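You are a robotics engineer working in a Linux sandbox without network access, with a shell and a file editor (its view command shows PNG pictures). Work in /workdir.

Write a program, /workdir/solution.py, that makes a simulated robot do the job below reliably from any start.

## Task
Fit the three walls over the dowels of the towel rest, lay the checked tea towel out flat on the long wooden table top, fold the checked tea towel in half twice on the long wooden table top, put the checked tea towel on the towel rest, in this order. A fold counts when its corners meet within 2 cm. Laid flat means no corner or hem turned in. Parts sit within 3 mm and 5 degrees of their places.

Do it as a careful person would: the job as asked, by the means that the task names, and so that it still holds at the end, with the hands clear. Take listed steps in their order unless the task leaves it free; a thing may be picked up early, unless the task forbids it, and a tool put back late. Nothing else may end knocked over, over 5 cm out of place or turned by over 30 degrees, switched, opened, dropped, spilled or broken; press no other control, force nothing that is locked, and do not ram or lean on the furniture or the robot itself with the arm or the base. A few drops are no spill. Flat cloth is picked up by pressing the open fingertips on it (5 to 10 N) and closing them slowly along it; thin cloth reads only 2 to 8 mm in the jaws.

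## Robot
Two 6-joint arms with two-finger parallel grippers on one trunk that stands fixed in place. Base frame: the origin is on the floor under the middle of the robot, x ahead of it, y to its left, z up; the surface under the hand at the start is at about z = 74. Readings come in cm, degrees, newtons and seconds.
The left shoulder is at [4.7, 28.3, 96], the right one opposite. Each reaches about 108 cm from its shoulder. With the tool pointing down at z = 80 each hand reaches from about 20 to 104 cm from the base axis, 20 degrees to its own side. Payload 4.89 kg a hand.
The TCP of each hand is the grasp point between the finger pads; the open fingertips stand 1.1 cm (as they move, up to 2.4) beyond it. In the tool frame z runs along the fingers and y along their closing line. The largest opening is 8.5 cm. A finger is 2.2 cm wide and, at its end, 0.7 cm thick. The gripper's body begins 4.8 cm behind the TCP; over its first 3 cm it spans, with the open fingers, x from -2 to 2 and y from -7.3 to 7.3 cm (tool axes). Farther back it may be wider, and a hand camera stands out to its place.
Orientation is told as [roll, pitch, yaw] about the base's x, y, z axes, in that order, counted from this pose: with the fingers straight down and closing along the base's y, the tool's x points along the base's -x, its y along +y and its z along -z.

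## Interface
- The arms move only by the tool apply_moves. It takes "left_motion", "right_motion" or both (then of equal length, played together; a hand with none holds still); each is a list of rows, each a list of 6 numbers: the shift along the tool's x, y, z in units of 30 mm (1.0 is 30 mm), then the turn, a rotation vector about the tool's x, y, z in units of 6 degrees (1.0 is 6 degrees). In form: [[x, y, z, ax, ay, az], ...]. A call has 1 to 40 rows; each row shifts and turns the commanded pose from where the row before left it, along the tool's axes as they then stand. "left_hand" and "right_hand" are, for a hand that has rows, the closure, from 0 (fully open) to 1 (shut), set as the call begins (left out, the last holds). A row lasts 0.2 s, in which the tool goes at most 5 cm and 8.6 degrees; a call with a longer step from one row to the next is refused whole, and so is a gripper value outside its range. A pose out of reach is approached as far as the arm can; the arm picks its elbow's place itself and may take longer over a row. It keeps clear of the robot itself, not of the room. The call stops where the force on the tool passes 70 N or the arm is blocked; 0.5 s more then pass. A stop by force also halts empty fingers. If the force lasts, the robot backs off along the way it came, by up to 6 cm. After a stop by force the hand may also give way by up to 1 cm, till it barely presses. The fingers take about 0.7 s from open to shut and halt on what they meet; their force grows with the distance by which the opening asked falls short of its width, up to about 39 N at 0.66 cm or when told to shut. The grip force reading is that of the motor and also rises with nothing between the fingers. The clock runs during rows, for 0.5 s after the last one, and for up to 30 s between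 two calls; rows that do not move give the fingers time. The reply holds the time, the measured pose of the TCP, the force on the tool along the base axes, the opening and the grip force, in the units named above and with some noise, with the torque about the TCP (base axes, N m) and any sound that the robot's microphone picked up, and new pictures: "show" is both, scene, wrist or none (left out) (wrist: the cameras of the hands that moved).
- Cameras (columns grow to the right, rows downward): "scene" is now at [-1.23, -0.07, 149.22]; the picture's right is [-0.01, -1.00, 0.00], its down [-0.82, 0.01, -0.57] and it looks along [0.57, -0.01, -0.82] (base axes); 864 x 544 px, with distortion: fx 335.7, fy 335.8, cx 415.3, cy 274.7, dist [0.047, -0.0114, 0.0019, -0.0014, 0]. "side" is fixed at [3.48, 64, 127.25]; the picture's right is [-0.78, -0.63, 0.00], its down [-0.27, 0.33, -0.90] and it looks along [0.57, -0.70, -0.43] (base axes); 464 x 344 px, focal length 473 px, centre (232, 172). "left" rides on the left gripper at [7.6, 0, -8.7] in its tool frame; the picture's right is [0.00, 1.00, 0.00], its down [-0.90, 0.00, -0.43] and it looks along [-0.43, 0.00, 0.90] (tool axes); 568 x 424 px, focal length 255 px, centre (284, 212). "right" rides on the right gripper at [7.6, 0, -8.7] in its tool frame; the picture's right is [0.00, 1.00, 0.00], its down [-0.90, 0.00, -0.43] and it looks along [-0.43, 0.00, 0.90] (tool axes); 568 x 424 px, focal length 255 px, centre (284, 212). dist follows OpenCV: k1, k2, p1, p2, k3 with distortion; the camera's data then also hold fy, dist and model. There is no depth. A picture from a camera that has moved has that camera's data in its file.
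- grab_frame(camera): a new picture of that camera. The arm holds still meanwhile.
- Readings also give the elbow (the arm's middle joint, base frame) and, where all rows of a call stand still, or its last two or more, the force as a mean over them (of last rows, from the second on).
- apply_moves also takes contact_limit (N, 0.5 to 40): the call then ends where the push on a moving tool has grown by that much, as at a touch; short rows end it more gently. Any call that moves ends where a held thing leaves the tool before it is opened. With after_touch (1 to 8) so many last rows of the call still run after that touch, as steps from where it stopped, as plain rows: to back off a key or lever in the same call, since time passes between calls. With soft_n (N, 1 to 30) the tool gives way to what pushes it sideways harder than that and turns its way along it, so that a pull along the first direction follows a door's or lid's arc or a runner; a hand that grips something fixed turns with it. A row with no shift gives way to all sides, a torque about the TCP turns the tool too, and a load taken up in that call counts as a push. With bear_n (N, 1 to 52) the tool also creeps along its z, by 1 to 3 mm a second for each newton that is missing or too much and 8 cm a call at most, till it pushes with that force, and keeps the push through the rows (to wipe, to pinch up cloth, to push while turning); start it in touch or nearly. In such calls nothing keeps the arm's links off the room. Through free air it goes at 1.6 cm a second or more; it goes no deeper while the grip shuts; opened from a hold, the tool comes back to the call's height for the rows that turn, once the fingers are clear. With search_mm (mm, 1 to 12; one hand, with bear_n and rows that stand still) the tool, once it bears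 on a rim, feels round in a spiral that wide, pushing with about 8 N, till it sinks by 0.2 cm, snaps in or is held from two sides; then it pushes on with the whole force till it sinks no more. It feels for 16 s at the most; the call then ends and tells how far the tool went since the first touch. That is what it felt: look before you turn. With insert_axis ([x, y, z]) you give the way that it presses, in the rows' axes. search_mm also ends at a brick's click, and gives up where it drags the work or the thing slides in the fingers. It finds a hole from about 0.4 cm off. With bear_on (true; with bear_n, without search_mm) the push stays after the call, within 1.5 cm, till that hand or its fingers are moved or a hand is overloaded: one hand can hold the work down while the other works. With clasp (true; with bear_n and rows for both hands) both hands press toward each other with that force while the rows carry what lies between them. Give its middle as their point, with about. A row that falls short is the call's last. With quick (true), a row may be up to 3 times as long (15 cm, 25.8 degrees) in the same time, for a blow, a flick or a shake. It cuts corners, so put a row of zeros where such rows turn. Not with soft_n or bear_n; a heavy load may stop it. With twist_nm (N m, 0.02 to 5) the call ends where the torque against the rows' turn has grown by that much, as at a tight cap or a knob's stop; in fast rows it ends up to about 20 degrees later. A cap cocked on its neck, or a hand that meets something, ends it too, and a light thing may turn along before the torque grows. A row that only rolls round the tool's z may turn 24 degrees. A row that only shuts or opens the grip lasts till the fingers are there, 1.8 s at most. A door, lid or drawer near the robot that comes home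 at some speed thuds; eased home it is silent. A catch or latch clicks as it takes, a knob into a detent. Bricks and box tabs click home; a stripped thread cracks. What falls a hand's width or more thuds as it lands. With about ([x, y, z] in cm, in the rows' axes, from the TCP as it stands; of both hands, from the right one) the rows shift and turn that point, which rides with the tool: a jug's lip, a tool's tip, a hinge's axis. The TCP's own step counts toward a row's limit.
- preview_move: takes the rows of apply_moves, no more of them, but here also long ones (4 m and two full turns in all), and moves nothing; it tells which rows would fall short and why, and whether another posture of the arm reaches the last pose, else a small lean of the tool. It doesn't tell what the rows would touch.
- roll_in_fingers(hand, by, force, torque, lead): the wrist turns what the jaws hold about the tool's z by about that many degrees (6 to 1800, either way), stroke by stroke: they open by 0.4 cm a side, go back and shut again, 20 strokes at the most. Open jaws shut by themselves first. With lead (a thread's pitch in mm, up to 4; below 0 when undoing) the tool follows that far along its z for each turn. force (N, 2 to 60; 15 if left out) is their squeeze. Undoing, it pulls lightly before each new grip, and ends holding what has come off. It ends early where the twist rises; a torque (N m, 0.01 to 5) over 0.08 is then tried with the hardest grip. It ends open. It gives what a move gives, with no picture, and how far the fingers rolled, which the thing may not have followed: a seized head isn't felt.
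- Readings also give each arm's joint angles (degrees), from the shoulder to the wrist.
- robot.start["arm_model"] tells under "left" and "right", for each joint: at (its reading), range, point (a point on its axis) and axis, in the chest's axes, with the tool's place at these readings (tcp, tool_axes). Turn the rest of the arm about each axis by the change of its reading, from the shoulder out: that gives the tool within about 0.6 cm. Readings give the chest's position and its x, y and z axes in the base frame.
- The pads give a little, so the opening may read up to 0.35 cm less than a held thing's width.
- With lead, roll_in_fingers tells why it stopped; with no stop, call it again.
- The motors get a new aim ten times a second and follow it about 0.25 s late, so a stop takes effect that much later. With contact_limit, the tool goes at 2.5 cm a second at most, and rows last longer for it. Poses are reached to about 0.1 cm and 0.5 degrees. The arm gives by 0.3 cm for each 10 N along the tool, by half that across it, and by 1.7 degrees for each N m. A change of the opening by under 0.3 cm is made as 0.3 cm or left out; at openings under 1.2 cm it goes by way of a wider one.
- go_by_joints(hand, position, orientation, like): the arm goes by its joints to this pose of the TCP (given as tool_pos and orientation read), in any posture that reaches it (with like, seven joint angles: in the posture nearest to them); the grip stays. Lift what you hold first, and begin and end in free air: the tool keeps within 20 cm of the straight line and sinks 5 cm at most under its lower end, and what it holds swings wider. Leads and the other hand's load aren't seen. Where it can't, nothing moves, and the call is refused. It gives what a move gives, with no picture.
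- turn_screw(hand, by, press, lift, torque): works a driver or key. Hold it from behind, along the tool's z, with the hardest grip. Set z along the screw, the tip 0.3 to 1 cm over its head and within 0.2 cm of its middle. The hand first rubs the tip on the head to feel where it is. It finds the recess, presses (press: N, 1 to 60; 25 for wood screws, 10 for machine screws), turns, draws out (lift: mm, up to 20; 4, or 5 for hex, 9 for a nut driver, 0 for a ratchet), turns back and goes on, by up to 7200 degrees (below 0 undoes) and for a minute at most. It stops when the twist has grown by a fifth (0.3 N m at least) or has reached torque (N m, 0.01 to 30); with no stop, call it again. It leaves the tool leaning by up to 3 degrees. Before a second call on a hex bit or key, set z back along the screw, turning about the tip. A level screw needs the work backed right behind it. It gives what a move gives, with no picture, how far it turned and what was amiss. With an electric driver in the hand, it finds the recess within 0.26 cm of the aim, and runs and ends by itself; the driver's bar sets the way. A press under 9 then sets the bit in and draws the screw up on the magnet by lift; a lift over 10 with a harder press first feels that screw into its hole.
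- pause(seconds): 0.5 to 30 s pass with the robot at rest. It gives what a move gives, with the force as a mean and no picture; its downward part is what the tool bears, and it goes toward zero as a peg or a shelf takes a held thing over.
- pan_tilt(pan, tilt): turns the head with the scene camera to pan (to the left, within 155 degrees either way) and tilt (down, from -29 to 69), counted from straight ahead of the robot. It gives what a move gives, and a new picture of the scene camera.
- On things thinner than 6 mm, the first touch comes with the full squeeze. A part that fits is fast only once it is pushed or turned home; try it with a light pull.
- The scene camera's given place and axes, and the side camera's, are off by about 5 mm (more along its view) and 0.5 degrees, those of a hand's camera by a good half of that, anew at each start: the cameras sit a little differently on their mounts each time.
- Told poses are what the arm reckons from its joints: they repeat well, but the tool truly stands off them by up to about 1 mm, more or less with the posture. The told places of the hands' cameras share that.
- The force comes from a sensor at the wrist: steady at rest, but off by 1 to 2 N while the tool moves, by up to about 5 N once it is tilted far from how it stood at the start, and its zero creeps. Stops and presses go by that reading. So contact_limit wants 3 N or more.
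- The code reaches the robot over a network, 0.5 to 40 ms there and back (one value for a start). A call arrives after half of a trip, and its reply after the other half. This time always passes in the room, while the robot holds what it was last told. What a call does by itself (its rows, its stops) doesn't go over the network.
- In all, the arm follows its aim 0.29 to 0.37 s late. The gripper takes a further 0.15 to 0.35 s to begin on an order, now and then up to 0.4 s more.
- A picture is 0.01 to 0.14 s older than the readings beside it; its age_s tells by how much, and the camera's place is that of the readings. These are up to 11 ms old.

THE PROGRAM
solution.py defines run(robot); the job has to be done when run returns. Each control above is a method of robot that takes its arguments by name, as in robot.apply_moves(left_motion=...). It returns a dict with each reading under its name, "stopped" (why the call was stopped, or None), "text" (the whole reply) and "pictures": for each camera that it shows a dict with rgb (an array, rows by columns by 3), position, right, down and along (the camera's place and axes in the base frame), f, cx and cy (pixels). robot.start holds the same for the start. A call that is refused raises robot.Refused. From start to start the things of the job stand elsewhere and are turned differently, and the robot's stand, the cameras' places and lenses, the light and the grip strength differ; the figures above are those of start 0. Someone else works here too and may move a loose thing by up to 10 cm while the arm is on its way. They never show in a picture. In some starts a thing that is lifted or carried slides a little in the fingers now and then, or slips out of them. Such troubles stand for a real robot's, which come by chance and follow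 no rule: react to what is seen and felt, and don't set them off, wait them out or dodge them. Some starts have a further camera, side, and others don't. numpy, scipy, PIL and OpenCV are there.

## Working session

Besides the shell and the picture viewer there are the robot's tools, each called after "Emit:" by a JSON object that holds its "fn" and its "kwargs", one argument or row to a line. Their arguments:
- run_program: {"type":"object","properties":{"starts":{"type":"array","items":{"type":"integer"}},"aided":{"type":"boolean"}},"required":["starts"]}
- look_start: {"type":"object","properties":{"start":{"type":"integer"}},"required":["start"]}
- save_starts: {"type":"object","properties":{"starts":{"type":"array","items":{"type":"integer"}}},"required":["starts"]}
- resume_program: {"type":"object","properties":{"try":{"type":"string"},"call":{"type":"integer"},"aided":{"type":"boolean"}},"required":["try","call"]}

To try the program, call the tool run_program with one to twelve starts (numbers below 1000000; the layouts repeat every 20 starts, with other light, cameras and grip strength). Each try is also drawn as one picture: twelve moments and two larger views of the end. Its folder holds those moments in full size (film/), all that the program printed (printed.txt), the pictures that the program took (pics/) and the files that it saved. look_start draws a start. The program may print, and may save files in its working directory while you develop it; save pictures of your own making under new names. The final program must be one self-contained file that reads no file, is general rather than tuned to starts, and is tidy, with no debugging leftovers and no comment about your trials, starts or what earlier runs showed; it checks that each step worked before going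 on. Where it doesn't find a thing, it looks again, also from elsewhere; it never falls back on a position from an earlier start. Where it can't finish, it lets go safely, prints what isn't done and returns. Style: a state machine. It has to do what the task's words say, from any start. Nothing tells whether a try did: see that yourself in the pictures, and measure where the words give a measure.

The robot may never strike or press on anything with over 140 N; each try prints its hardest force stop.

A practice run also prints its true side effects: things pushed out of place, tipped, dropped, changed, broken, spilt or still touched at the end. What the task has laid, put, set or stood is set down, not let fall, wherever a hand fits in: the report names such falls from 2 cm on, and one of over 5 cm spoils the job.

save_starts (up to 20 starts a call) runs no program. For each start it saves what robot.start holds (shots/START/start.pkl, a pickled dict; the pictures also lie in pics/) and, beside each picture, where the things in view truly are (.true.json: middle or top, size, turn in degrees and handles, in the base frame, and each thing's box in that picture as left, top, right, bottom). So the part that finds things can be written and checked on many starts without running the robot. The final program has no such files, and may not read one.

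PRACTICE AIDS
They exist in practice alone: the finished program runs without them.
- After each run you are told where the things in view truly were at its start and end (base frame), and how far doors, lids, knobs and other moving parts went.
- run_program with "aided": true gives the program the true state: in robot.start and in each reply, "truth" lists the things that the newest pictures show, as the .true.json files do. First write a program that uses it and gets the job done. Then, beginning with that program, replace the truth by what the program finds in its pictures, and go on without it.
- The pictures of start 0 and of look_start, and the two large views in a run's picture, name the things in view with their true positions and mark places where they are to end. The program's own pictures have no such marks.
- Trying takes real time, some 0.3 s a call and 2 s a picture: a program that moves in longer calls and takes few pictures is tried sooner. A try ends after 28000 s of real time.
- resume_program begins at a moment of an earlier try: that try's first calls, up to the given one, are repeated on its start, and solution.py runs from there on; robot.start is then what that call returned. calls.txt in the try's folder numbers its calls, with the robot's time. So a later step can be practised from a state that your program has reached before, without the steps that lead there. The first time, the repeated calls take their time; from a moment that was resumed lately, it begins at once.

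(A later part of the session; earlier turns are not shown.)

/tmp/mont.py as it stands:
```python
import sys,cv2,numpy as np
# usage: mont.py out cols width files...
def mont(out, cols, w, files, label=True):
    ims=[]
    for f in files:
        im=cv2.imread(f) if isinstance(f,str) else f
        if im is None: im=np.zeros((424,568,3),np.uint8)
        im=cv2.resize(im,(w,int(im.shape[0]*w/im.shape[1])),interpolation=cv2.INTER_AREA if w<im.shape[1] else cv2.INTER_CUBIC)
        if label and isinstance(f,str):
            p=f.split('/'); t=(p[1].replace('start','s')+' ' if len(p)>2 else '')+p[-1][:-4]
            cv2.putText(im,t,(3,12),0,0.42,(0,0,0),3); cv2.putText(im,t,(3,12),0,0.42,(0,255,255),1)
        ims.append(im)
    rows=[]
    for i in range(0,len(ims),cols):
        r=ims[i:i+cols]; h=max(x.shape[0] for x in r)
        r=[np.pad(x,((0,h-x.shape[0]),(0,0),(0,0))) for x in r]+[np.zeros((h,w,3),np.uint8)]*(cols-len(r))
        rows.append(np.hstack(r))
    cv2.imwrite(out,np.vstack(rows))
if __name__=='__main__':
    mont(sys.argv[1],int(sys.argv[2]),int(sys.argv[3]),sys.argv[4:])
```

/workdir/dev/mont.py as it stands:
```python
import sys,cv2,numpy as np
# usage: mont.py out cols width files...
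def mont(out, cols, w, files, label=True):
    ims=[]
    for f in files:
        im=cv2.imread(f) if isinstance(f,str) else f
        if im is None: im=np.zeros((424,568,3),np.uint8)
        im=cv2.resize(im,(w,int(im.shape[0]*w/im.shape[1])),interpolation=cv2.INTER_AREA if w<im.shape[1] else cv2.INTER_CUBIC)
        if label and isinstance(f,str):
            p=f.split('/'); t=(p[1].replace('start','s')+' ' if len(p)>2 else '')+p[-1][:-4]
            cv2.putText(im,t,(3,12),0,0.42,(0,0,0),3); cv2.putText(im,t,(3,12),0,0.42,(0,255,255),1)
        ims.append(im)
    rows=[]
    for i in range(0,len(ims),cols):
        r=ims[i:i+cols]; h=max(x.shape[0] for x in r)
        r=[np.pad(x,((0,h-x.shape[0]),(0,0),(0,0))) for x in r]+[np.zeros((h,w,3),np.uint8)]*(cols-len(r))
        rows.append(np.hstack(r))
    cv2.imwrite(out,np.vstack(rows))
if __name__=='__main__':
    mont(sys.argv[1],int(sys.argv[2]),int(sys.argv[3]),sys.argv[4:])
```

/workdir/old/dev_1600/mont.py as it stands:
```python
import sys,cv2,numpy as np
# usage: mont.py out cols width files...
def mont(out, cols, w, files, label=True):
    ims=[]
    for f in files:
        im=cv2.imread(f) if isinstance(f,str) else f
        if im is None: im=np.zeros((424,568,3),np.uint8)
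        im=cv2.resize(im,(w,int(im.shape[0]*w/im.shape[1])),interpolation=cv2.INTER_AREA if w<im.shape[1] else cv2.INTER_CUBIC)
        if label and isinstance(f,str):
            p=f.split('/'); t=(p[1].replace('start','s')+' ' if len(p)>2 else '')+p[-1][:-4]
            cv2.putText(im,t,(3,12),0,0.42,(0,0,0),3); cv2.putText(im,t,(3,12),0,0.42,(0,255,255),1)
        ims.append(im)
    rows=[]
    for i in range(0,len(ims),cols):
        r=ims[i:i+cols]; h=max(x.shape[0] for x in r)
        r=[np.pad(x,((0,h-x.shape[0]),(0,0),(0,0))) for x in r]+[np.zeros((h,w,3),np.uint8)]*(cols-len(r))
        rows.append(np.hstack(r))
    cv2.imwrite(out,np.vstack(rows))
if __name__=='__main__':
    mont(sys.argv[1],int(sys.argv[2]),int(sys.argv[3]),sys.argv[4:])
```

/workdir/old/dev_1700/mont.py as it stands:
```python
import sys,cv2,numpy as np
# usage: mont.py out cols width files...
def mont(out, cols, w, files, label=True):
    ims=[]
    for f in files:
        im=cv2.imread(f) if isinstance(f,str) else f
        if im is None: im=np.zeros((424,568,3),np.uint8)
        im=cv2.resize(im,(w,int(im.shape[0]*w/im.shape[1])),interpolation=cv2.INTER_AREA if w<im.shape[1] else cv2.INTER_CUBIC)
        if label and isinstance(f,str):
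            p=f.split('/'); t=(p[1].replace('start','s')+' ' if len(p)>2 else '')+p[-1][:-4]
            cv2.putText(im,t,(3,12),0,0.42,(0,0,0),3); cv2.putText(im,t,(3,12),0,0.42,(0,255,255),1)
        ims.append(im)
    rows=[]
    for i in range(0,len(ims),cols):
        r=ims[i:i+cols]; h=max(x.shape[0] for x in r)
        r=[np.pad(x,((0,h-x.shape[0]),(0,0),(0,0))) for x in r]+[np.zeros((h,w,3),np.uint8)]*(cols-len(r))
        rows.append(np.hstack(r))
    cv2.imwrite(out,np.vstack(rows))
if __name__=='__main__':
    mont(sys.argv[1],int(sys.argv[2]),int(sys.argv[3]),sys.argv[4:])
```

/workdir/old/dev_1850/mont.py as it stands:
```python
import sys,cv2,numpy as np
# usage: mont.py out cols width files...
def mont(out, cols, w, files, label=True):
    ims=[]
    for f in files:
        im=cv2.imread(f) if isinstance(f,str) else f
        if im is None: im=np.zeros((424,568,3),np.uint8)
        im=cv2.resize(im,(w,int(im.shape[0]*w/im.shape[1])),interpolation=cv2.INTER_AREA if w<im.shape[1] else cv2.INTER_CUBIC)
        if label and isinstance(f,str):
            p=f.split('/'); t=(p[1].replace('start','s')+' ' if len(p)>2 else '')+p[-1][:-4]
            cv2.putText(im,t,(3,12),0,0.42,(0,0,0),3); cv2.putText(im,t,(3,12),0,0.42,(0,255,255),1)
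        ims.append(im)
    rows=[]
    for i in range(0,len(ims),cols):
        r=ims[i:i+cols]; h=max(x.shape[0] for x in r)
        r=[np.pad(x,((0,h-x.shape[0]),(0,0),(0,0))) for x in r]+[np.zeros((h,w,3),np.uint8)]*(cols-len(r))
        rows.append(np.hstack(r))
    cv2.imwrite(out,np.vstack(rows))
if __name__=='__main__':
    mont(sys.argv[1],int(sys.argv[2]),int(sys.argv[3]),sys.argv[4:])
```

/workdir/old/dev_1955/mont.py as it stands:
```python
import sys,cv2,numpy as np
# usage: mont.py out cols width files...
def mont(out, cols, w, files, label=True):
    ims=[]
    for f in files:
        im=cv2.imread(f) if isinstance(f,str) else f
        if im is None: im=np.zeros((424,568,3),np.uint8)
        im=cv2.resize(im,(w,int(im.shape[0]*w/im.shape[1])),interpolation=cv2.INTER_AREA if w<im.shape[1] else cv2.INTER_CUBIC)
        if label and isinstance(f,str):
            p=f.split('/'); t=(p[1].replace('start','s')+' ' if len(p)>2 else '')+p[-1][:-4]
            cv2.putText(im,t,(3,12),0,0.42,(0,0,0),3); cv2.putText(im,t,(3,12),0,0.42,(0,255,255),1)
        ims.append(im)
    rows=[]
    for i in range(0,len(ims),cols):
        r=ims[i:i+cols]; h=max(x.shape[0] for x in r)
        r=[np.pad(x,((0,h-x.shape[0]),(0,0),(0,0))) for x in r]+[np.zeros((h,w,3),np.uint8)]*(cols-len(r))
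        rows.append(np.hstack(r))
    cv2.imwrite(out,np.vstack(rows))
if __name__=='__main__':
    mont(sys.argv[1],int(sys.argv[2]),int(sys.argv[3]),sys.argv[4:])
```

Emit:
{"fn": "resume_program", "kwargs": {
  "try": "055_start181",
  "call": 236,
  "aided": true
}}

```text
start 181: the program ran to its end; ended at 507 s after 19 calls; force stops 0; side effects: none; picture: runs/057_start181/film.png
truly, at the start (base frame, cm): towel rest middle [50.6, -16.2, 75.5], turned -89.0 degrees; long wall middle [33.7, -23.0, 75.8], turned -84.0 degrees; short wall middle [27.5, -26.2, 75.8], turned -91.0 degrees; short wall middle [22.8, -29.7, 75.8], turned -90.0 degrees; checked tea towel middle [49.0, 15.9, 76.1], its own corners [[47.9, 25.1, 76.9], [43.0, 11.6, 74.1], [45.2, 6.5, 75.9], [58.1, 23.8, 74.1]], 23% lying open; long wooden table top top [54.0, 5.0, 74.0], turned 90.0 degrees; towel rest top [49.7, -16.2, 75.2], turned -89.0 degrees; descaler box middle [44.5, -53.0, 75.4], turned 0.0 degrees; sponge box middle [54.0, -60.5, 75.8], turned -90.0 degrees; scourer box middle [41.5, -61.5, 75.9], turned 0.0 degrees; glove box middle [31.0, -53.0, 75.3], turned 0.0 degrees; towel rest leaflet middle [76.7, -14.4, 87.3], turned -87.0 degrees; dish soap box middle [29.0, -61.5, 75.5], turned 0.0 degrees
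truly, at the end (base frame, cm): towel rest middle [51.5, -21.1, 75.5], turned -89.0 degrees; long wall middle [33.7, -23.0, 75.8], turned -84.0 degrees; short wall middle [27.5, -26.2, 75.8], turned -91.0 degrees; short wall middle [22.8, -29.7, 75.8], turned -90.0 degrees; checked tea towel middle [44.6, 26.5, 74.1], its own corners [[57.9, 4.2, 74.1], [57.0, 48.1, 75.7], [39.3, 48.5, 75.1], [39.5, 4.4, 74.3]], 81% lying open; long wooden table top top [54.0, 5.0, 74.0], turned 90.0 degrees; towel rest top [50.6, -21.2, 75.2], turned -89.0 degrees; cutlery cup middle [53.5, 62.5, 78.3], turned -90.0 degrees; drying peg middle [53.5, 69.4, 77.4], turned -90.0 degrees; drying peg middle [53.5, 75.2, 77.4], turned -90.0 degrees; glass tier middle [39.0, 69.8, 76.1], turned -90.0 degrees; drying peg middle [53.5, 81.0, 77.4], turned -90.0 degrees; descaler box middle [44.5, -53.0, 75.4], turned 0.0 degrees; glove box middle [31.0, -53.0, 75.3], turned 0.0 degrees; scourer box middle [41.5, -61.5, 75.9], turned 0.0 degrees; sponge box middle [54.0, -60.5, 75.8], turned -90.0 degrees
```

```bash
cd /workdir; d=$(ls -d runs/* | tail -1); cut -c1-200 $d/log.txt; python3 dev/mont.py v/a.png 5 280 $(ls $d/sk_* | tail -5)
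```

```text
[   6|490.4] tip [55.86 48.12] ideal [57.41 48.55] inward -133.61577 short 1.38
[   8|490.4] before [56.1 47.3 75.5] k0 [57.7  3.8 74.1] k0k1 43.5 top 75.50 w 8.49 g 0
[  18|495.1] gripped [56.1 47.3 75.9] k0 [57.9  4.2 74.1] k0k1 43.1 top 75.90 w 0.16 g 39
[  36|498.0] over [49.2 40.  77.9] k0 [57.9  4.2 74.1] k0k1 36.8 top 77.90 w 0.16 g 39
[  52|500.5] back [55.6 46.8 77.9] k0 [57.9  4.2 74.1] k0k1 42.7 top 77.90 w 0.16 g 39
[  61|502.1] opened [57.  48.1 75.7] k0 [57.9  4.2 74.1] k0k1 43.9 top 75.70 w 4.99 g 0
[  66|504.2] clear [57.  48.1 75.7] k0 [57.9  4.2 74.1] k0k1 43.9 top 75.70 w 4.99 g 0
[  70|506.7] tip [56.66 47.67] ideal [57.89 48.69] inward -134.63194 short 1.58
```

View /workdir/v/a.png

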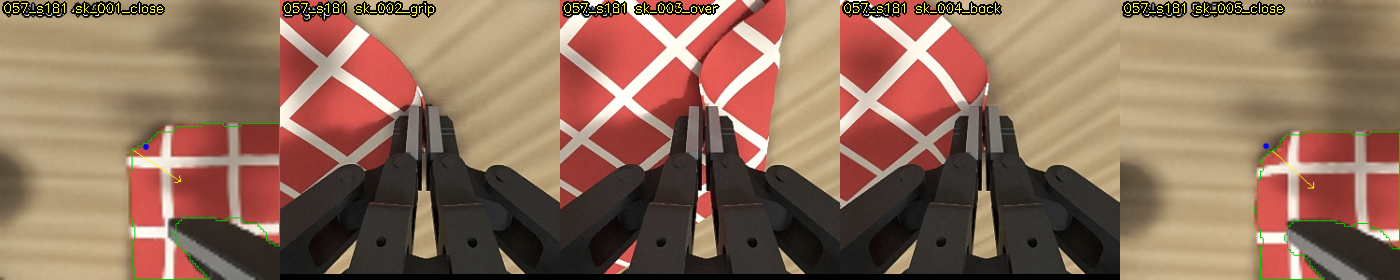

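```bash
cd /workdir && wc -l dev/core.py dev/wallvis.py dev/walls.py dev/clothvis.py dev/cloth.py dev/job.py && cat dev/job.py
```

```text
  358 dev/core.py
  291 dev/wallvis.py
  334 dev/walls.py
  129 dev/clothvis.py
  529 dev/cloth.py
  209 dev/job.py
 1850 total


# ---------------------------------------------------------------- the job

TIME_LIMIT = 3000.0
MOST_FAILURES = 8
STEPS = ("fitting the walls", "laying the towel flat", "the first fold", "the second fold", "putting the towel on the rest")


class Job:
    """The state machine: each state does one thing and returns the state that follows, or None at the end."""

    def __init__(self, robot):
        self.rig = Rig(robot)
        self.joiner = Joiner(self.rig)
        self.folder = self.outline = self.sheet = None
        self.uncalibrated = list(HANDS)
        self.steps_done = self.lays = self.dog_ears = self.area = 0
        self.pulls = []
        self.after_survey = self.check_laid
        self.after_setback = self.put_wall_back

    # ---- the walls

    def locate_rest(self):
        if self.joiner.frame is None:
            self.joiner.find_rest()
        return self.calibrate if self.uncalibrated else self.check_walls

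    def calibrate(self):
        self.joiner.calibrate_camera(self.uncalibrated[0])
        self.uncalibrated.pop(0)
        return self.locate_rest

    def check_walls(self):
        self.after_setback = self.put_wall_back
        self.joiner.inspect()
        if len(self.joiner.fitted) < len(SEATS):
            self.steps_done, self.after_survey = 0, self.check_laid
            return self.fit_wall
        self.folder = self.folder or Folder(self.rig, self.joiner.frame, self.joiner.edge)
        self.folder.rest = self.joiner.frame
        self.steps_done = max(self.steps_done, 1)
        return self.clear_hands if self.steps_done == len(STEPS) else self.survey

    def fit_wall(self):
        self.joiner.fit_next_wall()
        return self.check_walls

    # ---- judging the towel

    def survey(self):
        self.after_setback = self.put_towel_down
        self.outline = self.folder.survey()
        self.sheet = Sheet(self.outline)
        note("sheet", self.sheet.size, "dent", float(self.sheet.dent), self.sheet.frame, "area", self.outline.area)  # DEV
        return self.after_survey

    def check_laid(self):
        sheet, self.steps_done, self.after_survey = self.sheet, 1, self.check_laid
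        corners, smoothed = sheet.corner_states(-1) + sheet.corner_states(1), self.pull_hems in self.pulls
        note("   corners", corners, "narrow %.1f skew %.2f" % (sheet.narrowest(), sheet.skew()))  # DEV
        if smoothed and sheet.measures(FLAT, 0.65, 1.8, 1.55 if min(corners) > DOG_EARED else 1.0):
            if abs(sheet.skew() - BEST_SKEW) > 0.75 and self.pulls.count(self.square_up) < 3:
                return self.square_up
            self.steps_done = 2
            return self.fold_across
        gaining, self.area = self.outline.area > self.area + 8, self.outline.area
        pleated = (min(corners) > (DOG_EARED if smoothed else HEM_TURNED_IN)
                   and sheet.measures(FLAT, np.array([10.5, 4.0]), 2.2, 6.5))
        nearly_flat = sheet.measures(FLAT, 1.2, 1.8, 1.3)
        if (pleated or nearly_flat) and len(self.pulls) < (8 if gaining else 5 if smoothed else 3):
            return self.pull_diagonals if not self.pulls or (sheet.narrowest() < 27.3 and gaining) else self.pull_hems
        self.dog_ears = self.dog_ears + 1 if DOG_EARED in corners else 0
        if self.lays < 4 and self.dog_ears < 3 and (sheet.shows_long_edge(-1) or sheet.shows_long_edge(1)):
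            return self.lay_again
        return self.draw_out

    def check_half(self):
        if not self.sheet.measures(HALF, 1.2, 1.2, 1.4):
            return self.undo_folds
        self.steps_done = 3
        return self.fold_along

    def check_quarter(self):
        if not self.sheet.measures(QUARTER, 1.2, 0.95, 2.7):
            return self.undo_folds
        return self.put_on_rest if self.steps_done == 4 else self.even_up

    def check_put(self):
        if off_plate(self.folder.rest, self.sheet.corners).max() > 0 or not self.sheet.measures(QUARTER, 1.6, 1.1, 2.9):
            return self.undo_folds
        self.steps_done = 5
        return self.check_walls

    # ---- handling the towel

    def draw_out(self):
        self.lays, self.dog_ears, self.pulls = 0, 0, []
        self.folder.draw_out(self.folder.handiest_tip(self.outline), 2.5)
        self.after_survey = self.double_over
        return self.survey

    def undo_folds(self):
        """Draws a towel whose layers still lie together out by the corner where they are open."""
        if self.outline.area > 0.55 * TOWEL.prod() or self.sheet.dent > 4:
            return self.check_laid
        self.steps_done, self.after_survey = 1, self.check_laid
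        self.folder.draw_out(self.sheet.tips[2], 4.2)
        self.after_survey = self.double_over
        return self.survey

    def double_over(self):
        self.after_survey = self.check_laid
        if self.folder.lay_diagonal(self.outline) > TOWEL[0]:
            self.after_survey = self.open_out
        return self.survey

    def turn_over(self):
        self.lays, self.dog_ears, self.pulls = 0, 0, []
        self.folder.turn_over(self.sheet)
        self.after_survey = self.open_out
        return self.survey

    def open_out(self):
        self.after_survey = self.check_laid
        self.folder.open_out(self.outline)
        return self.survey

    def lay_again(self):
        """Lays the towel out from its better long edge; the one that trailed last time is seldom the worse."""
        self.lays, self.pulls = self.lays + 1, []
        side = max((self.folder.trailing, -self.folder.trailing),
                   key=lambda side: (self.sheet.shows_long_edge(side), min(*self.sheet.corner_states(side), PUCKERED)))
        note("   side", side, "trailing", self.folder.trailing)  # DEV
        self.folder.lay_again(self.sheet, side)
        return self.survey

    def pull_diagonals(self):
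        self.pulls.append(self.pull_diagonals)
        self.folder.pull_diagonals(self.sheet)
        return self.survey

    def pull_hems(self):
        self.pulls.append(self.pull_hems)
        self.folder.pull_hems(self.sheet)
        return self.survey

    def square_up(self):
        self.pulls.append(self.square_up)
        self.folder.square_up(self.sheet)
        return self.survey

    def fold_across(self):
        self.lays, self.dog_ears, self.pulls = 0, 0, []
        self.folder.fold_across(self.sheet)
        self.after_survey = self.check_half
        return self.survey

    def fold_along(self):
        self.folder.fold_along(self.sheet)
        self.after_survey = self.check_quarter
        return self.survey

    def even_up(self):
        self.folder.even_up(self.sheet)
        self.steps_done = 4
        return self.check_walls

    def put_on_rest(self):
        self.folder.put_on_rest(self.sheet)
        self.after_survey = self.check_put
        return self.survey

    # ---- setbacks and the end

    def put_wall_back(self):
        self.joiner.put_back()
        return self.locate_rest

    def put_towel_down(self):
        self.folder.put_down()
        return self.survey

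    def give_up(self):
        self.after_setback()
        return self.clear_hands

    def clear_hands(self):
        self.rig.travel(PARKING, **jaws(HANDS, FULL_OPENING))


def run(robot):
    job, failures = Job(robot), collections.Counter()
    state = job.locate_rest
    while state is not None and failures[job.give_up] + failures[job.clear_hands] < 3:
        if state != job.clear_hands and (max(failures.values(), default=0) >= MOST_FAILURES
                                         or job.rig.now["time"] > TIME_LIMIT):
            state = job.give_up
        try:
            note("STATE", state.__name__)  # DEV
            following = state()
            failures[state], state = 0, following
        except (Setback, ValueError) as setback:
            print(f"Setback in {state.__name__}: {setback}")
            note("SETBACK", state.__name__, setback); oops(setback)  # DEV
            failures[state] += 1
            state = job.after_setback
    print("Not done: " + ", ".join(STEPS[job.steps_done:]) if job.steps_done < len(STEPS) else "The job is done.")
```

```bash
cd /workdir && sed -n 1,420p dev/cloth.py
```

```text
# ---------------------------------------------------------------- handling the towel

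PRESS = 7.0
STROKE = 5.0
EMPTY = 0.1
SURE_GRIP = 0.17
DRAG = 6.0
BEST_SKEW = -0.15
HANG_LEVEL = TABLE + 56.0
TRAIL = heading(66)
# How layered cloth is taken along a line: its thickness; where the right hand pinches, from the line's closed end;
# the line's height at its open end, what it is shortened by and its slope when raised; how far from the open end
# and how wide the left hand grips; and how far under the line each hand's fingertips then lie.
Ridge = collections.namedtuple("Ridge", "thickness pinch_at height shortening slope along opening depths")
MIDDLE_RIDGE = Ridge(0.0, (1.0, 0.0), 1.2, 0.0, 42.0, 3.0, 5.0, {"right": 2.3, "left": 2.3})
CREASE_RIDGE = Ridge(0.5, (1.1, -0.5), 1.0, 1.2, 45.0, 5.0, 6.5, {"right": 2.0, "left": 2.8})


class Folder:
    """Lays the towel out beside the rest, folds it and puts it on the rest."""

    def __init__(self, rig, rest, edge):
        self.rig, self.rest, self.edge = rig, rest, edge
        near = np.clip(edge + 9, 35, 54)
        self.middle = np.array([near + TOWEL[1] / 2, rest[1] + 20 + TOWEL[0] / 2])
        self.far = edge + 42
        self.quarter_place = np.array([max(edge + 13, 46), self.middle[1] - 10])
        if self.quarter_place[0] + 23 > self.far:
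            self.quarter_place += [8, 10]
        self.last_seen = None
        self.trailing = -1

    # ---- looking

    def level_at(self, point):
        return PLATE_TOP if off_plate(self.rest, point) < 0 else TABLE

    def search(self):
        """Where the towel is, as the head sees it or else a hand."""
        rig = self.rig
        rig.travel(PARKING, **jaws(HANDS, FULL_OPENING))
        lookouts = [("left", y) for y in (40, 10)] + [("right", y) for y in (-20, -50)]
        for camera, y in [("scene", 0)] + lookouts:
            if camera in HANDS:
                rig.travel(dict(PARKING, **{camera: pose_at((self.edge + 20, y), TABLE + 42)}))
            outline = Outline(rig.look(camera), (self.edge + 26, 5), (70, 130))
            if outline.area > 100:
                return outline.points.mean(0)
        raise Setback("the towel was not found")

    def survey(self):
        """The whole towel as a hand sees it from above."""
        rig = self.rig
        for height in (41, 41, 47, 47):
            over = self.search() if self.last_seen is None else self.last_seen
            hand, other = HANDS if over[1] > self.rest[1] + 12 else HANDS[::-1]
            rig.park(other)
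            eye = pose_at((max(over[0], 36), over[1]), TABLE + height)
            eye[:2] -= 0.55 * height * across(np.radians(rig.behind_tip(hand, eye)[4:]))
            rig.travel({hand: eye}, **jaws([hand], FULL_OPENING))
            outline = Outline(rig.look(hand, ABOVE_FINGERS), over, 90, self.level_at(over) + 0.3)
            self.last_seen = (outline.points.min(0) + outline.points.max(0)) / 2 if outline.area > 100 else None
            sketch("survey", outline, rig)  # DEV
            if self.last_seen is not None and outline.whole:
                return outline
        self.last_seen = None
        raise Setback("the towel was not seen whole")

    # ---- gripping

    def press(self, hands, force):
        """Lowers the fingertips until they bear on what is under them."""
        for rows in (7, 4, 4, 4):
            hovering = [hand for hand in hands if self.rig.force(hand)[2] < 0.6 * force]
            if hovering:
                self.rig.hold(hovering, rows, bear_n=force)

    def squeeze(self, hands, width):
        """Closes the fingers to a width while they bear on the cloth."""
        if "force" in (self.rig.hold(hands, bear_n=PRESS, **jaws(hands, width)) or ""):
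            raise Setback("the fingers jammed on the table")

    def pinch(self, tips, opening, steps=1, hovering=()):
        """Presses the open fingertips down at these poses and shuts them; returns the hands that got nothing.

        The hovering hands have bare table under their fingertips, and shut just above it.
        """
        rig, pressing = self.rig, [hand for hand in tips if hand not in hovering]
        rig.glide({hand: raised(tip, 0.8) for hand, tip in tips.items()}, 14.0, **jaws(tips, opening))
        for hand in hovering:
            rig.settle(hand, rig.behind_tip(hand, raised(tips[hand], 0.18)))
            rig.hold([hand], **jaws([hand], 0))
        if pressing:
            self.press(pressing, PRESS)
            for width in np.linspace(opening, 0, steps + 1)[1:]:
                self.squeeze(pressing, width)
        rig.move({hand: raised(rig.pose(hand), 2) for hand in tips}, 8.0, **jaws(tips, 0))
        note("   pinched", opening, hovering, [(h, rig.opening(h), rig.now[h + "_grasp_force"]) for h in tips])  # DEV
        return [hand for hand in tips if rig.opening(hand) < SURE_GRIP]

    def corner_close_by(self, hand, point, inward, leeway=4.0, rows=ABOVE_FINGERS):
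        """Looks again at a corner under a hand; returns its place, its direction into the cloth and the outline."""
        close = Outline(self.rig.look(hand, rows), point, 20, self.level_at(point) + 0.3)
        seen, direction = close.tip(-heading(inward), close.around(point, leeway + 1))
        sketch("close", close, self.rig, [(seen, direction)])  # DEV
        if np.linalg.norm(seen - point) > leeway:
            raise Setback("the towel is not where it was seen")
        return seen, wrap(direction, near=inward), close

    def take_corners(self, corners, inset=1.9, opening=4.9):
        """Takes corners (hand -> point, direction into the cloth, direction that it will have) along their middles.

        Returns for each hand the yaw at which the cloth leaves it in that later direction.
        """
        rig, turns, aims = self.rig, {}, {}
        for hand, (point, inward, later) in corners.items():
            inward = wrap(inward, near=later)
            midway = (inward + later) / 2
            turns[hand] = wrap(midway, 180, rig.azimuth(hand, point) - 30 * SIDE[hand]) - midway
            aims[hand] = (point, inward)
        for attempt in range(3):
            rig.travel({hand: pose_at(point + inset * heading(inward), TABLE + 12, inward + turns[hand])
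                        for hand, (point, inward) in aims.items()}, **jaws(aims, FULL_OPENING))
            tips, hovering, width = {}, [], opening + 0.5 * attempt
            for hand in aims:
                point, inward, close = self.corner_close_by(hand, *aims[hand])
                aims[hand] = (point, inward)
                depth = inset + 0.5 * attempt
                tips[hand] = pose_at(point + depth * heading(inward), self.level_at(point), inward + turns[hand])
                if not close.covers(placed([*point, inward], [[depth + 1, -width / 2], [depth + 1, width / 2]])).any():
                    hovering.append(hand)
            aims = {hand: aims[hand] for hand in self.pinch(tips, width, hovering=hovering)}
            if not aims:
                return {hand: later + turns[hand] for hand, (_, _, later) in corners.items()}
        raise Setback("a corner would not come into the fingers")

    def hem_grip(self, hand, corner, turn, side):
        """The fingertips' pose that pinches up a ridge along a long hem, from a close look at its corner."""
        corner, _, close = self.corner_close_by(hand, corner, turn - SIDE[hand] * (90 + 45 * side))
        frame, inward = np.append(corner, turn + close.grid_turn(corner, 8.0, turn)), -np.array([side, SIDE[hand]])
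        depth, along = (seen_from(frame, close.points[close.around(corner, 10.0)]) * inward).T
        hem = depth[np.abs(along - 3.5) < 1.5].min()
        rim = max(along[np.abs(depth - hem - inside) < 0.5].min() for inside in (2.7, 6.7))
        tip = pose_at(placed(frame, inward * [hem + 4.8, rim + 0.9]), TABLE, frame[2] - 90 * SIDE[hand])
        sketch("close", close, self.rig, [(tip, frame[2])])  # DEV
        return corner, tip

    def take_hem(self, sheet, side):
        """Takes the near (side -1) or far (1) hem at both its ends."""
        turn = sheet.frame[2]
        corners = {hand: point for hand, (point, _) in sheet.edge_tips(side).items()}
        for attempt in range(3):
            self.rig.travel({hand: pose_at(point - 4 * side * heading(turn), TABLE + 12, turn - 90 * SIDE[hand])
                             for hand, point in corners.items()}, **jaws(corners, FULL_OPENING))
            tips = {}
            for hand in corners:
                corners[hand], tips[hand] = self.hem_grip(hand, corners[hand], turn, side)
            corners = {hand: corners[hand] for hand in self.pinch(tips, 5.1 + 0.4 * attempt, steps=2)}
            if not corners:
                return
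        raise Setback("the hem would not come into the fingers")

    def holds(self, hand):
        return EMPTY < self.rig.opening(hand) < 2.0

    def check_hold(self, hands=HANDS):
        if not all(self.holds(hand) for hand in hands):
            raise Setback("the towel slipped out of the fingers")

    def shake(self, hands, swing=4.0):
        """Flicks the hanging cloth to and fro, which throws turned-in hems and corners open."""
        rig = self.rig
        rig.play({hand: [shifted(rig.pose(hand), (by, 0)) for by in (swing, -swing) * 3 + (0,)] for hand in hands}, quick=True)
        self.check_hold(hands)

    def let_go(self, hands, opening, away=(0, 0)):
        rig = self.rig
        rig.hold(hands, **jaws(hands, opening))
        clear = {hand: raised(shifted(rig.tip(hand), away), 2.5) * [1, 1, 1, 1, 0.75, 0.75] for hand in hands}
        rig.glide({hand: [tip, pose_at(tip, tip[2] + 11, tip[3])] for hand, tip in clear.items()}, 14.0)

    def put_down(self):
        """Sets whatever the hands still hold of the towel down on the table and lets go."""
        rig = self.rig
        self.last_seen = None
        lifted = [hand for hand in HANDS if self.holds(hand) and rig.tip(hand)[2] > TABLE + 4]
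        idle = [hand for hand in HANDS if hand not in lifted]
        if idle:
            rig.hold(idle, **jaws(idle, 5.5))
            rig.travel({hand: PARKING[hand] for hand in idle})
        if lifted:
            here = np.mean([rig.tip(hand) for hand in lifted], axis=0)
            shift = np.r_[self.middle + [3, 0] - here[:2], 0, 0, 0, 0]
            rig.glide({hand: [raised(rig.tip(hand), max(TABLE + 35 - here[2], 0)),
                              pose_at(rig.tip(hand) + shift, TABLE + 35, rig.tip(hand)[3]),
                              pose_at(rig.tip(hand) + shift, TABLE + 3, rig.tip(hand)[3])] for hand in lifted}, 14.0)
            self.let_go(lifted, 5.5)

    # ---- two hands on one edge

    def span(self):
        return np.linalg.norm((self.rig.tip("left") - self.rig.tip("right"))[:3])

    def line(self):
        """The direction from the right hand to the left."""
        return bearing(self.rig.tip("left") - self.rig.tip("right"))

    def carry(self, waypoints, line, yaws, span, speed, lean=(0.0, 0.0)):
        """Takes the middle between the hands through waypoints (x, y, z); the lean comes in over the last two."""
        shares = np.clip(np.arange(len(waypoints)) - len(waypoints) + 3, 0, 2) / 2
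        self.rig.glide({hand: [pose_at(np.asarray(point[:2]) + SIDE[hand] * span / 2 * heading(line), point[2],
                                       yaws[hand], share * np.asarray(lean))
                               for point, share in zip(waypoints, shares)] for hand in HANDS}, speed)
        self.check_hold()

    def stretch(self, most):
        """Draws the hands apart until the cloth between them is taut; returns how far apart they then are."""
        rig = self.rig
        pull = np.r_[heading(self.line()) * (most - self.span()) / 2, 0, 0, 0, 0]
        rig.move({hand: rig.pose(hand) + SIDE[hand] * pull for hand in HANDS}, 2.4, contact_limit=3)
        note("   stretched", self.span(), rig.force("left"), rig.force("right"))  # DEV
        self.check_hold()
        return self.span()

    @staticmethod
    def hang_point(end, direction, drop, drag=DRAG):
        """Where the hands begin so that cloth which hangs by drop ends laid out behind the point end."""
        return np.append(end - (drop + drag) * direction, TABLE + drop + 3)

    def lay(self, end, direction, drop, line, yaws, span, drag=DRAG, last=((3, 3), (0, 0.4)), lean=(0.0, 0.0)):
        """Lets the hanging cloth touch down, drags it straight and lays it out behind the hands."""
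        way = ((drop + drag, drop + 1), (drop - 4, drop - 4)) + last
        self.rig.hold(HANDS, 3)
        if drop > 22.5: snap("settled", self.rig, HANDS)  # DEV
        if drop < 21: report("   hanging %s %s" % (self.rig.force("left"), self.rig.force("right")), self.rig)  # DEV
        self.carry([np.append(end - back * direction, TABLE + height) for back, height in way], line, yaws, span, 9.0, lean)

    # ---- laying the towel flat

    def handiest_tip(self, outline):
        """The sharpest tip of a heap that the left hand gets at."""
        def awkwardness(tip):
            point, inward = tip
            grip = point + 2.5 * heading(inward)
            return (outline.around(point, 4.0).mean() * outline.area
                    + 10 * max(6.0 - abs(off_plate(self.rest, grip)), 0) + 10 * max(self.edge + 5 - grip[0], 0)
                    + 10 * max(35 - grip[0], 0) + 3 * max(-self.rig.slack("left", pose_at(grip, TABLE + 12)), 0))

        return min((outline.tip(heading(angle)) for angle in range(0, 360, 20)), key=awkwardness)

    def hang_and_drag(self, yaw, way):
        """Lifts what the left hand holds clear of the table, shakes it and drags it through points (x, y, height)."""
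        rig = self.rig
        over = pose_at((self.drag_lane() + 2, self.middle[1] - 2), HANG_LEVEL, yaw)
        rig.glide({"left": [pose_at((3 * rig.tip("left") + over) / 4, TABLE + 22, yaw), over]}, 20.0)
        self.check_hold(["left"])
        self.shake(["left"])
        rig.glide({"left": pose_at(way[0], HANG_LEVEL, yaw)}, 14.0)
        rig.hold(["left"], 3)
        rig.glide({"left": [pose_at(point, TABLE + point[2], yaw) for point in way]}, 15.0)
        self.check_hold(["left"])

    def draw_out(self, tip, inset):
        """Lifts the towel by a tip and drags it, which leaves a corner trailing."""
        point, inward = tip
        self.rig.park("right", None if point[1] > -8 else RIGHT_ASIDE)
        yaw = self.take_corners({"left": (point, inward, inward)}, inset, 5.0)["left"]
        centre = np.array([self.drag_lane() + 2, self.middle[1] + 1])
        self.hang_and_drag(yaw, [np.append(centre + by * TRAIL, height) for by, height in ((22, 50), (-22, 12), (-22, 3))])
        self.let_go(["left"], 5.5)
        self.last_seen = centre - 5 * TRAIL

    def drag_lane(self):
        return max(self.edge + 19, 45)

    def lay_diagonal(self, outline):
        """Hangs the towel by its trailing corner, takes the opposite one and lays it down doubled over."""
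        rig = self.rig
        x, y = self.drag_lane(), self.middle[1]
        yaws = self.take_corners({"left": (*outline.tip(TRAIL), -90)})
        self.hang_and_drag(yaws["left"], [(x, y - 21, 52), (x, y + 18, 24)])
        rig.travel({"right": pose_at((x, y - 12), TABLE + 26, 90)}, **jaws(["right"], FULL_OPENING))
        tail = Outline(rig.look("right", ABOVE_FINGERS), (x, y - 10), 50)
        sketch("tail", tail, rig, [tail.tip([0, -1])])  # DEV
        yaws.update(self.take_corners({"right": (*tail.tip([0, -1]), 90)}))
        end, back = self.middle - [TOWEL[1] / 2, -1], np.array([-1.0, 0])
        self.carry([np.append(self.middle + [0, 1], TABLE + 28)], 90, yaws, min(self.span(), 38), 16.0)
        span = self.stretch(np.linalg.norm(TOWEL) - 1)
        self.shake(HANDS)
        self.carry([self.hang_point(end, back, 24)], 90, yaws, min(span - 1.5, 48), 12.0)
        self.lay(end, back, 24, 90, yaws, min(span - 1.5, 48))
        self.let_go(HANDS, 5.5)
        self.last_seen = end + [12, 0]
        return span

    def open_out(self, outline):
        """Takes the upper flap of the doubled towel by its long edge and lays the towel out from it."""
        right, left = outline.tip([0, -1]), outline.tip([0, 1])
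        along = unit(left[0] - right[0])
        outward, centre = -across(along), (left[0] + right[0]) / 2
        side = np.sign(outline.grid_turn(centre + 9 * outward, 6.0, bearing(along)))
        flap = outline.tip(outward - 0.2 * side * along, (outline.points - centre) @ along * -side > -2)
        note("   flap", outline.grid_turn(centre + 9 * outward, 6.0, bearing(along)), flap, (flap[0] - centre) @ outward)  # DEV
        if (flap[0] - centre) @ outward < 14:
            raise Setback("the towel shows no free flap")
        corners = {"left": left, "right": flap} if side > 0 else {"left": flap, "right": right}
        yaws = self.take_corners({hand: (*corners[hand], -135 * SIDE[hand]) for hand in HANDS})
        self.lay_out(1, yaws, TOWEL[0], TOWEL[1] - 1.0, 2.0, ((3, 3), (0, 0.4)))
        self.let_go(HANDS, 5.5)

    def lay_out(self, way, yaws, width, drop, ahead, last, lean=(0.0, 0.0)):
        """Hangs the towel taut by the long edge that the hands hold, shakes it and lays it out, away from the robot
        (way 1) or toward it (-1), leaving room for what will lie ahead of the hands. Returns their goal and span."""
        near = max(self.edge + 1, 27) if way > 0 else max(self.edge + 5, 33.5)
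        far = np.clip(min(self.far + 1, 86), near + TOWEL[1] + 6, near + TOWEL[1] + 12)
        start, hem = (near, far)[::way]
        end, direction = np.array([hem - way * ahead, self.middle[1]]), np.array([way, 0.0])
        drag = abs(end[0] - start) - drop
        here = (self.rig.tip("left") + self.rig.tip("right"))[:2] / 2
        over = np.array([self.drag_lane() + 2, self.middle[1]])
        self.carry([np.append((here + over) / 2, TABLE + 20), np.append(over, TABLE + drop + 5)], 90, yaws,
                   min(self.span() - 1.5, 39), 16.0)
        span = self.stretch(width) - 0.4
        self.shake(HANDS, 6.0)
        self.carry([self.hang_point(end, direction, drop, drag)], 90, yaws, span, 12.0)
        self.lay(end, direction, drop, 90, yaws, span, drag, last, lean)
        self.last_seen, self.trailing = np.array([hem - way * TOWEL[1] / 2, end[1]]), -way
        return end, span

    def lay_again(self, sheet, side):
        """Lays the towel out anew from a long edge. The strip beyond the fingers is set down pointing ahead;
        the ridge by which the towel was held stays behind it as a pleat."""
        direction = np.array([side, 0.0])
        yaws, ahead = {hand: -90.0 * SIDE[hand] for hand in HANDS}, lean_toward(direction, 45)
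        self.take_hem(sheet, side)
        end, span = self.lay_out(side, yaws, TOWEL[0] - 1.3, TOWEL[1] - 7.0, 6.0, ((7, 9), (0, 5)), ahead)
        for forward, height in ((-2.3, 1.7), (1.5, 1.4)):
            self.carry([np.append(end + forward * direction, TABLE + height)], 90, yaws, span, 6.0, ahead)
        sideview("down", self.rig)  # DEV
        self.let_go(HANDS, 2.0, -2.5 * direction)

    def turn_over(self, sheet, side):
        """Lays the towel out from a long edge with its other face up, so that what was curled under stands up.
        The strip beyond the fingers stays turned over."""
        self.take_hem(sheet, side)
        self.lay_out(-side, {hand: -90.0 * SIDE[hand] for hand in HANDS}, TOWEL[0] - 1.3, TOWEL[1] - 7.0, 2.0,
                     ((3, 3), (0, 0.6)))
        self.let_go(HANDS, 3.0)

    def pull_apart(self, sheet, sides, length, beyond, drift=(0.0, 0.0), ironing=True):
        """Draws two corners (hand -> near or far side) apart under the fingertips, this far beyond their due
        distance, and both of them along by a drift in the sheet's frame."""
        rig, turn = self.rig, sheet.frame[2]
        inward = {hand: turn - SIDE[hand] * (90 + 45 * sides[hand]) for hand in HANDS}
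        yaws = {hand: wrap(inward[hand], 180) for hand in HANDS}
        corners = {hand: sheet.edge_tips(sides[hand])[hand][0] for hand in HANDS}
        leans = {hand: rig.cramped_lean(hand, corners[hand]) for hand in HANDS}
        rig.travel({hand: pose_at(corners[hand], TABLE + 12, yaws[hand], leans[hand]) for hand in HANDS},
                   **jaws(HANDS, FULL_OPENING))
        corners = {hand: self.corner_close_by(hand, corners[hand], inward[hand], 5.5)[0] for hand in HANDS}
        line = corners["left"] - corners["right"]
        pull = (max(length - np.linalg.norm(line), 0) + beyond) / 2 * unit(line)
        drift = placed([0, 0, turn], drift)
        drift[1] += np.clip(3.0 - off_plate(self.rest, corners["right"] + drift - pull), 0, 4)

        def over_corners(*way):
            return {hand: [pose_at(corners[hand] + inside * heading(inward[hand]), TABLE + height, yaws[hand], leans[hand])
                           for inside, height in way] for hand in HANDS}

        if ironing:
            report("   before", rig)  # DEV
            rig.glide(over_corners((5.5, 6), (5.5, 0.45), (3, 0.4), (-2.6, 0.35), (-3, 3)), 8.0, **jaws(HANDS, 0.5))
            report("   wiped ", rig)  # DEV
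            rig.glide(over_corners((3, 3), (3, 0.4), (-0.6, 0.35)), 8.0)
            self.press(HANDS, STROKE)
            rig.glide(over_corners((-0.6, 3)), 8.0)
            report("   ironed", rig)  # DEV
        rig.glide(over_corners((2.3, 3 if ironing else 6), (2.3, 1.0)), 10.0, **jaws(HANDS, 0.5))
        self.press(HANDS, STROKE)
        rig.move({hand: shifted(rig.pose(hand), drift + SIDE[hand] * pull) for hand in HANDS}, 2.5, bear_n=STROKE)
        note("   smoothed", float(length - np.linalg.norm(line)), rig.force("left"), rig.force("right"))  # DEV
        rig.move({hand: [raised(rig.pose(hand), by) for by in (1, 9)] for hand in HANDS}, (5.0, 12.0))

    def pull_diagonals(self, sheet):
        """Opens pleats across the towel; the fingertips slide on over the corners and press them flat."""
        self.pull_apart(sheet, {"left": -1, "right": 1}, np.linalg.norm(TOWEL), 2.0)
        self.pull_apart(Sheet(self.survey()), {"left": 1, "right": -1}, np.linalg.norm(TOWEL), 0.4)

    def pull_hems(self, sheet):
        """Takes the slack out of both long hems."""
        for side in (-self.trailing, self.trailing):
            self.pull_apart(sheet, {"left": side, "right": side}, TOWEL[0], 1.5, (1.5 * side, 0))

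    def square_up(self, sheet):
        """Stretches the shorter diagonal until it matches the other."""
        excess = sheet.skew() - BEST_SKEW
        side = -1 if excess > 0 else 1
        self.pull_apart(sheet, {"left": side, "right": -side}, 0, min(0.5 + 0.72 * abs(excess), 2.6), ironing=False)

    # ---- folding

    def check_unmoved(self, hand, sheet):
        """Looks whether the towel under a hand still lies as it was surveyed."""
        close = Outline(self.rig.look(hand, ABOVE_FINGERS), self.rig.tip(hand), 30, TABLE + 0.5)
        sketch("unmoved", close, self.rig)  # DEV
        if not close.agrees_with(sheet.outline):
            raise Setback("the towel is not where it was seen")

    def fold_across(self, sheet):
        """Pinches up the middles of both long edges, so that the halves hang together, and lays them down."""
        rig = self.rig
        near, far = sheet.on_middle_line([-1, 0]), sheet.on_middle_line([1, 0])
        line = bearing(far - near)
        tips = {"right": pose_at(near + 0.9 * heading(line), TABLE, line),
                "left": pose_at(far - 0.9 * heading(line), TABLE, line)}
        rig.travel({hand: raised(tip, 10) for hand, tip in tips.items()}, **jaws(HANDS, FULL_OPENING))
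        for hand in HANDS:
            self.check_unmoved(hand, sheet)
```

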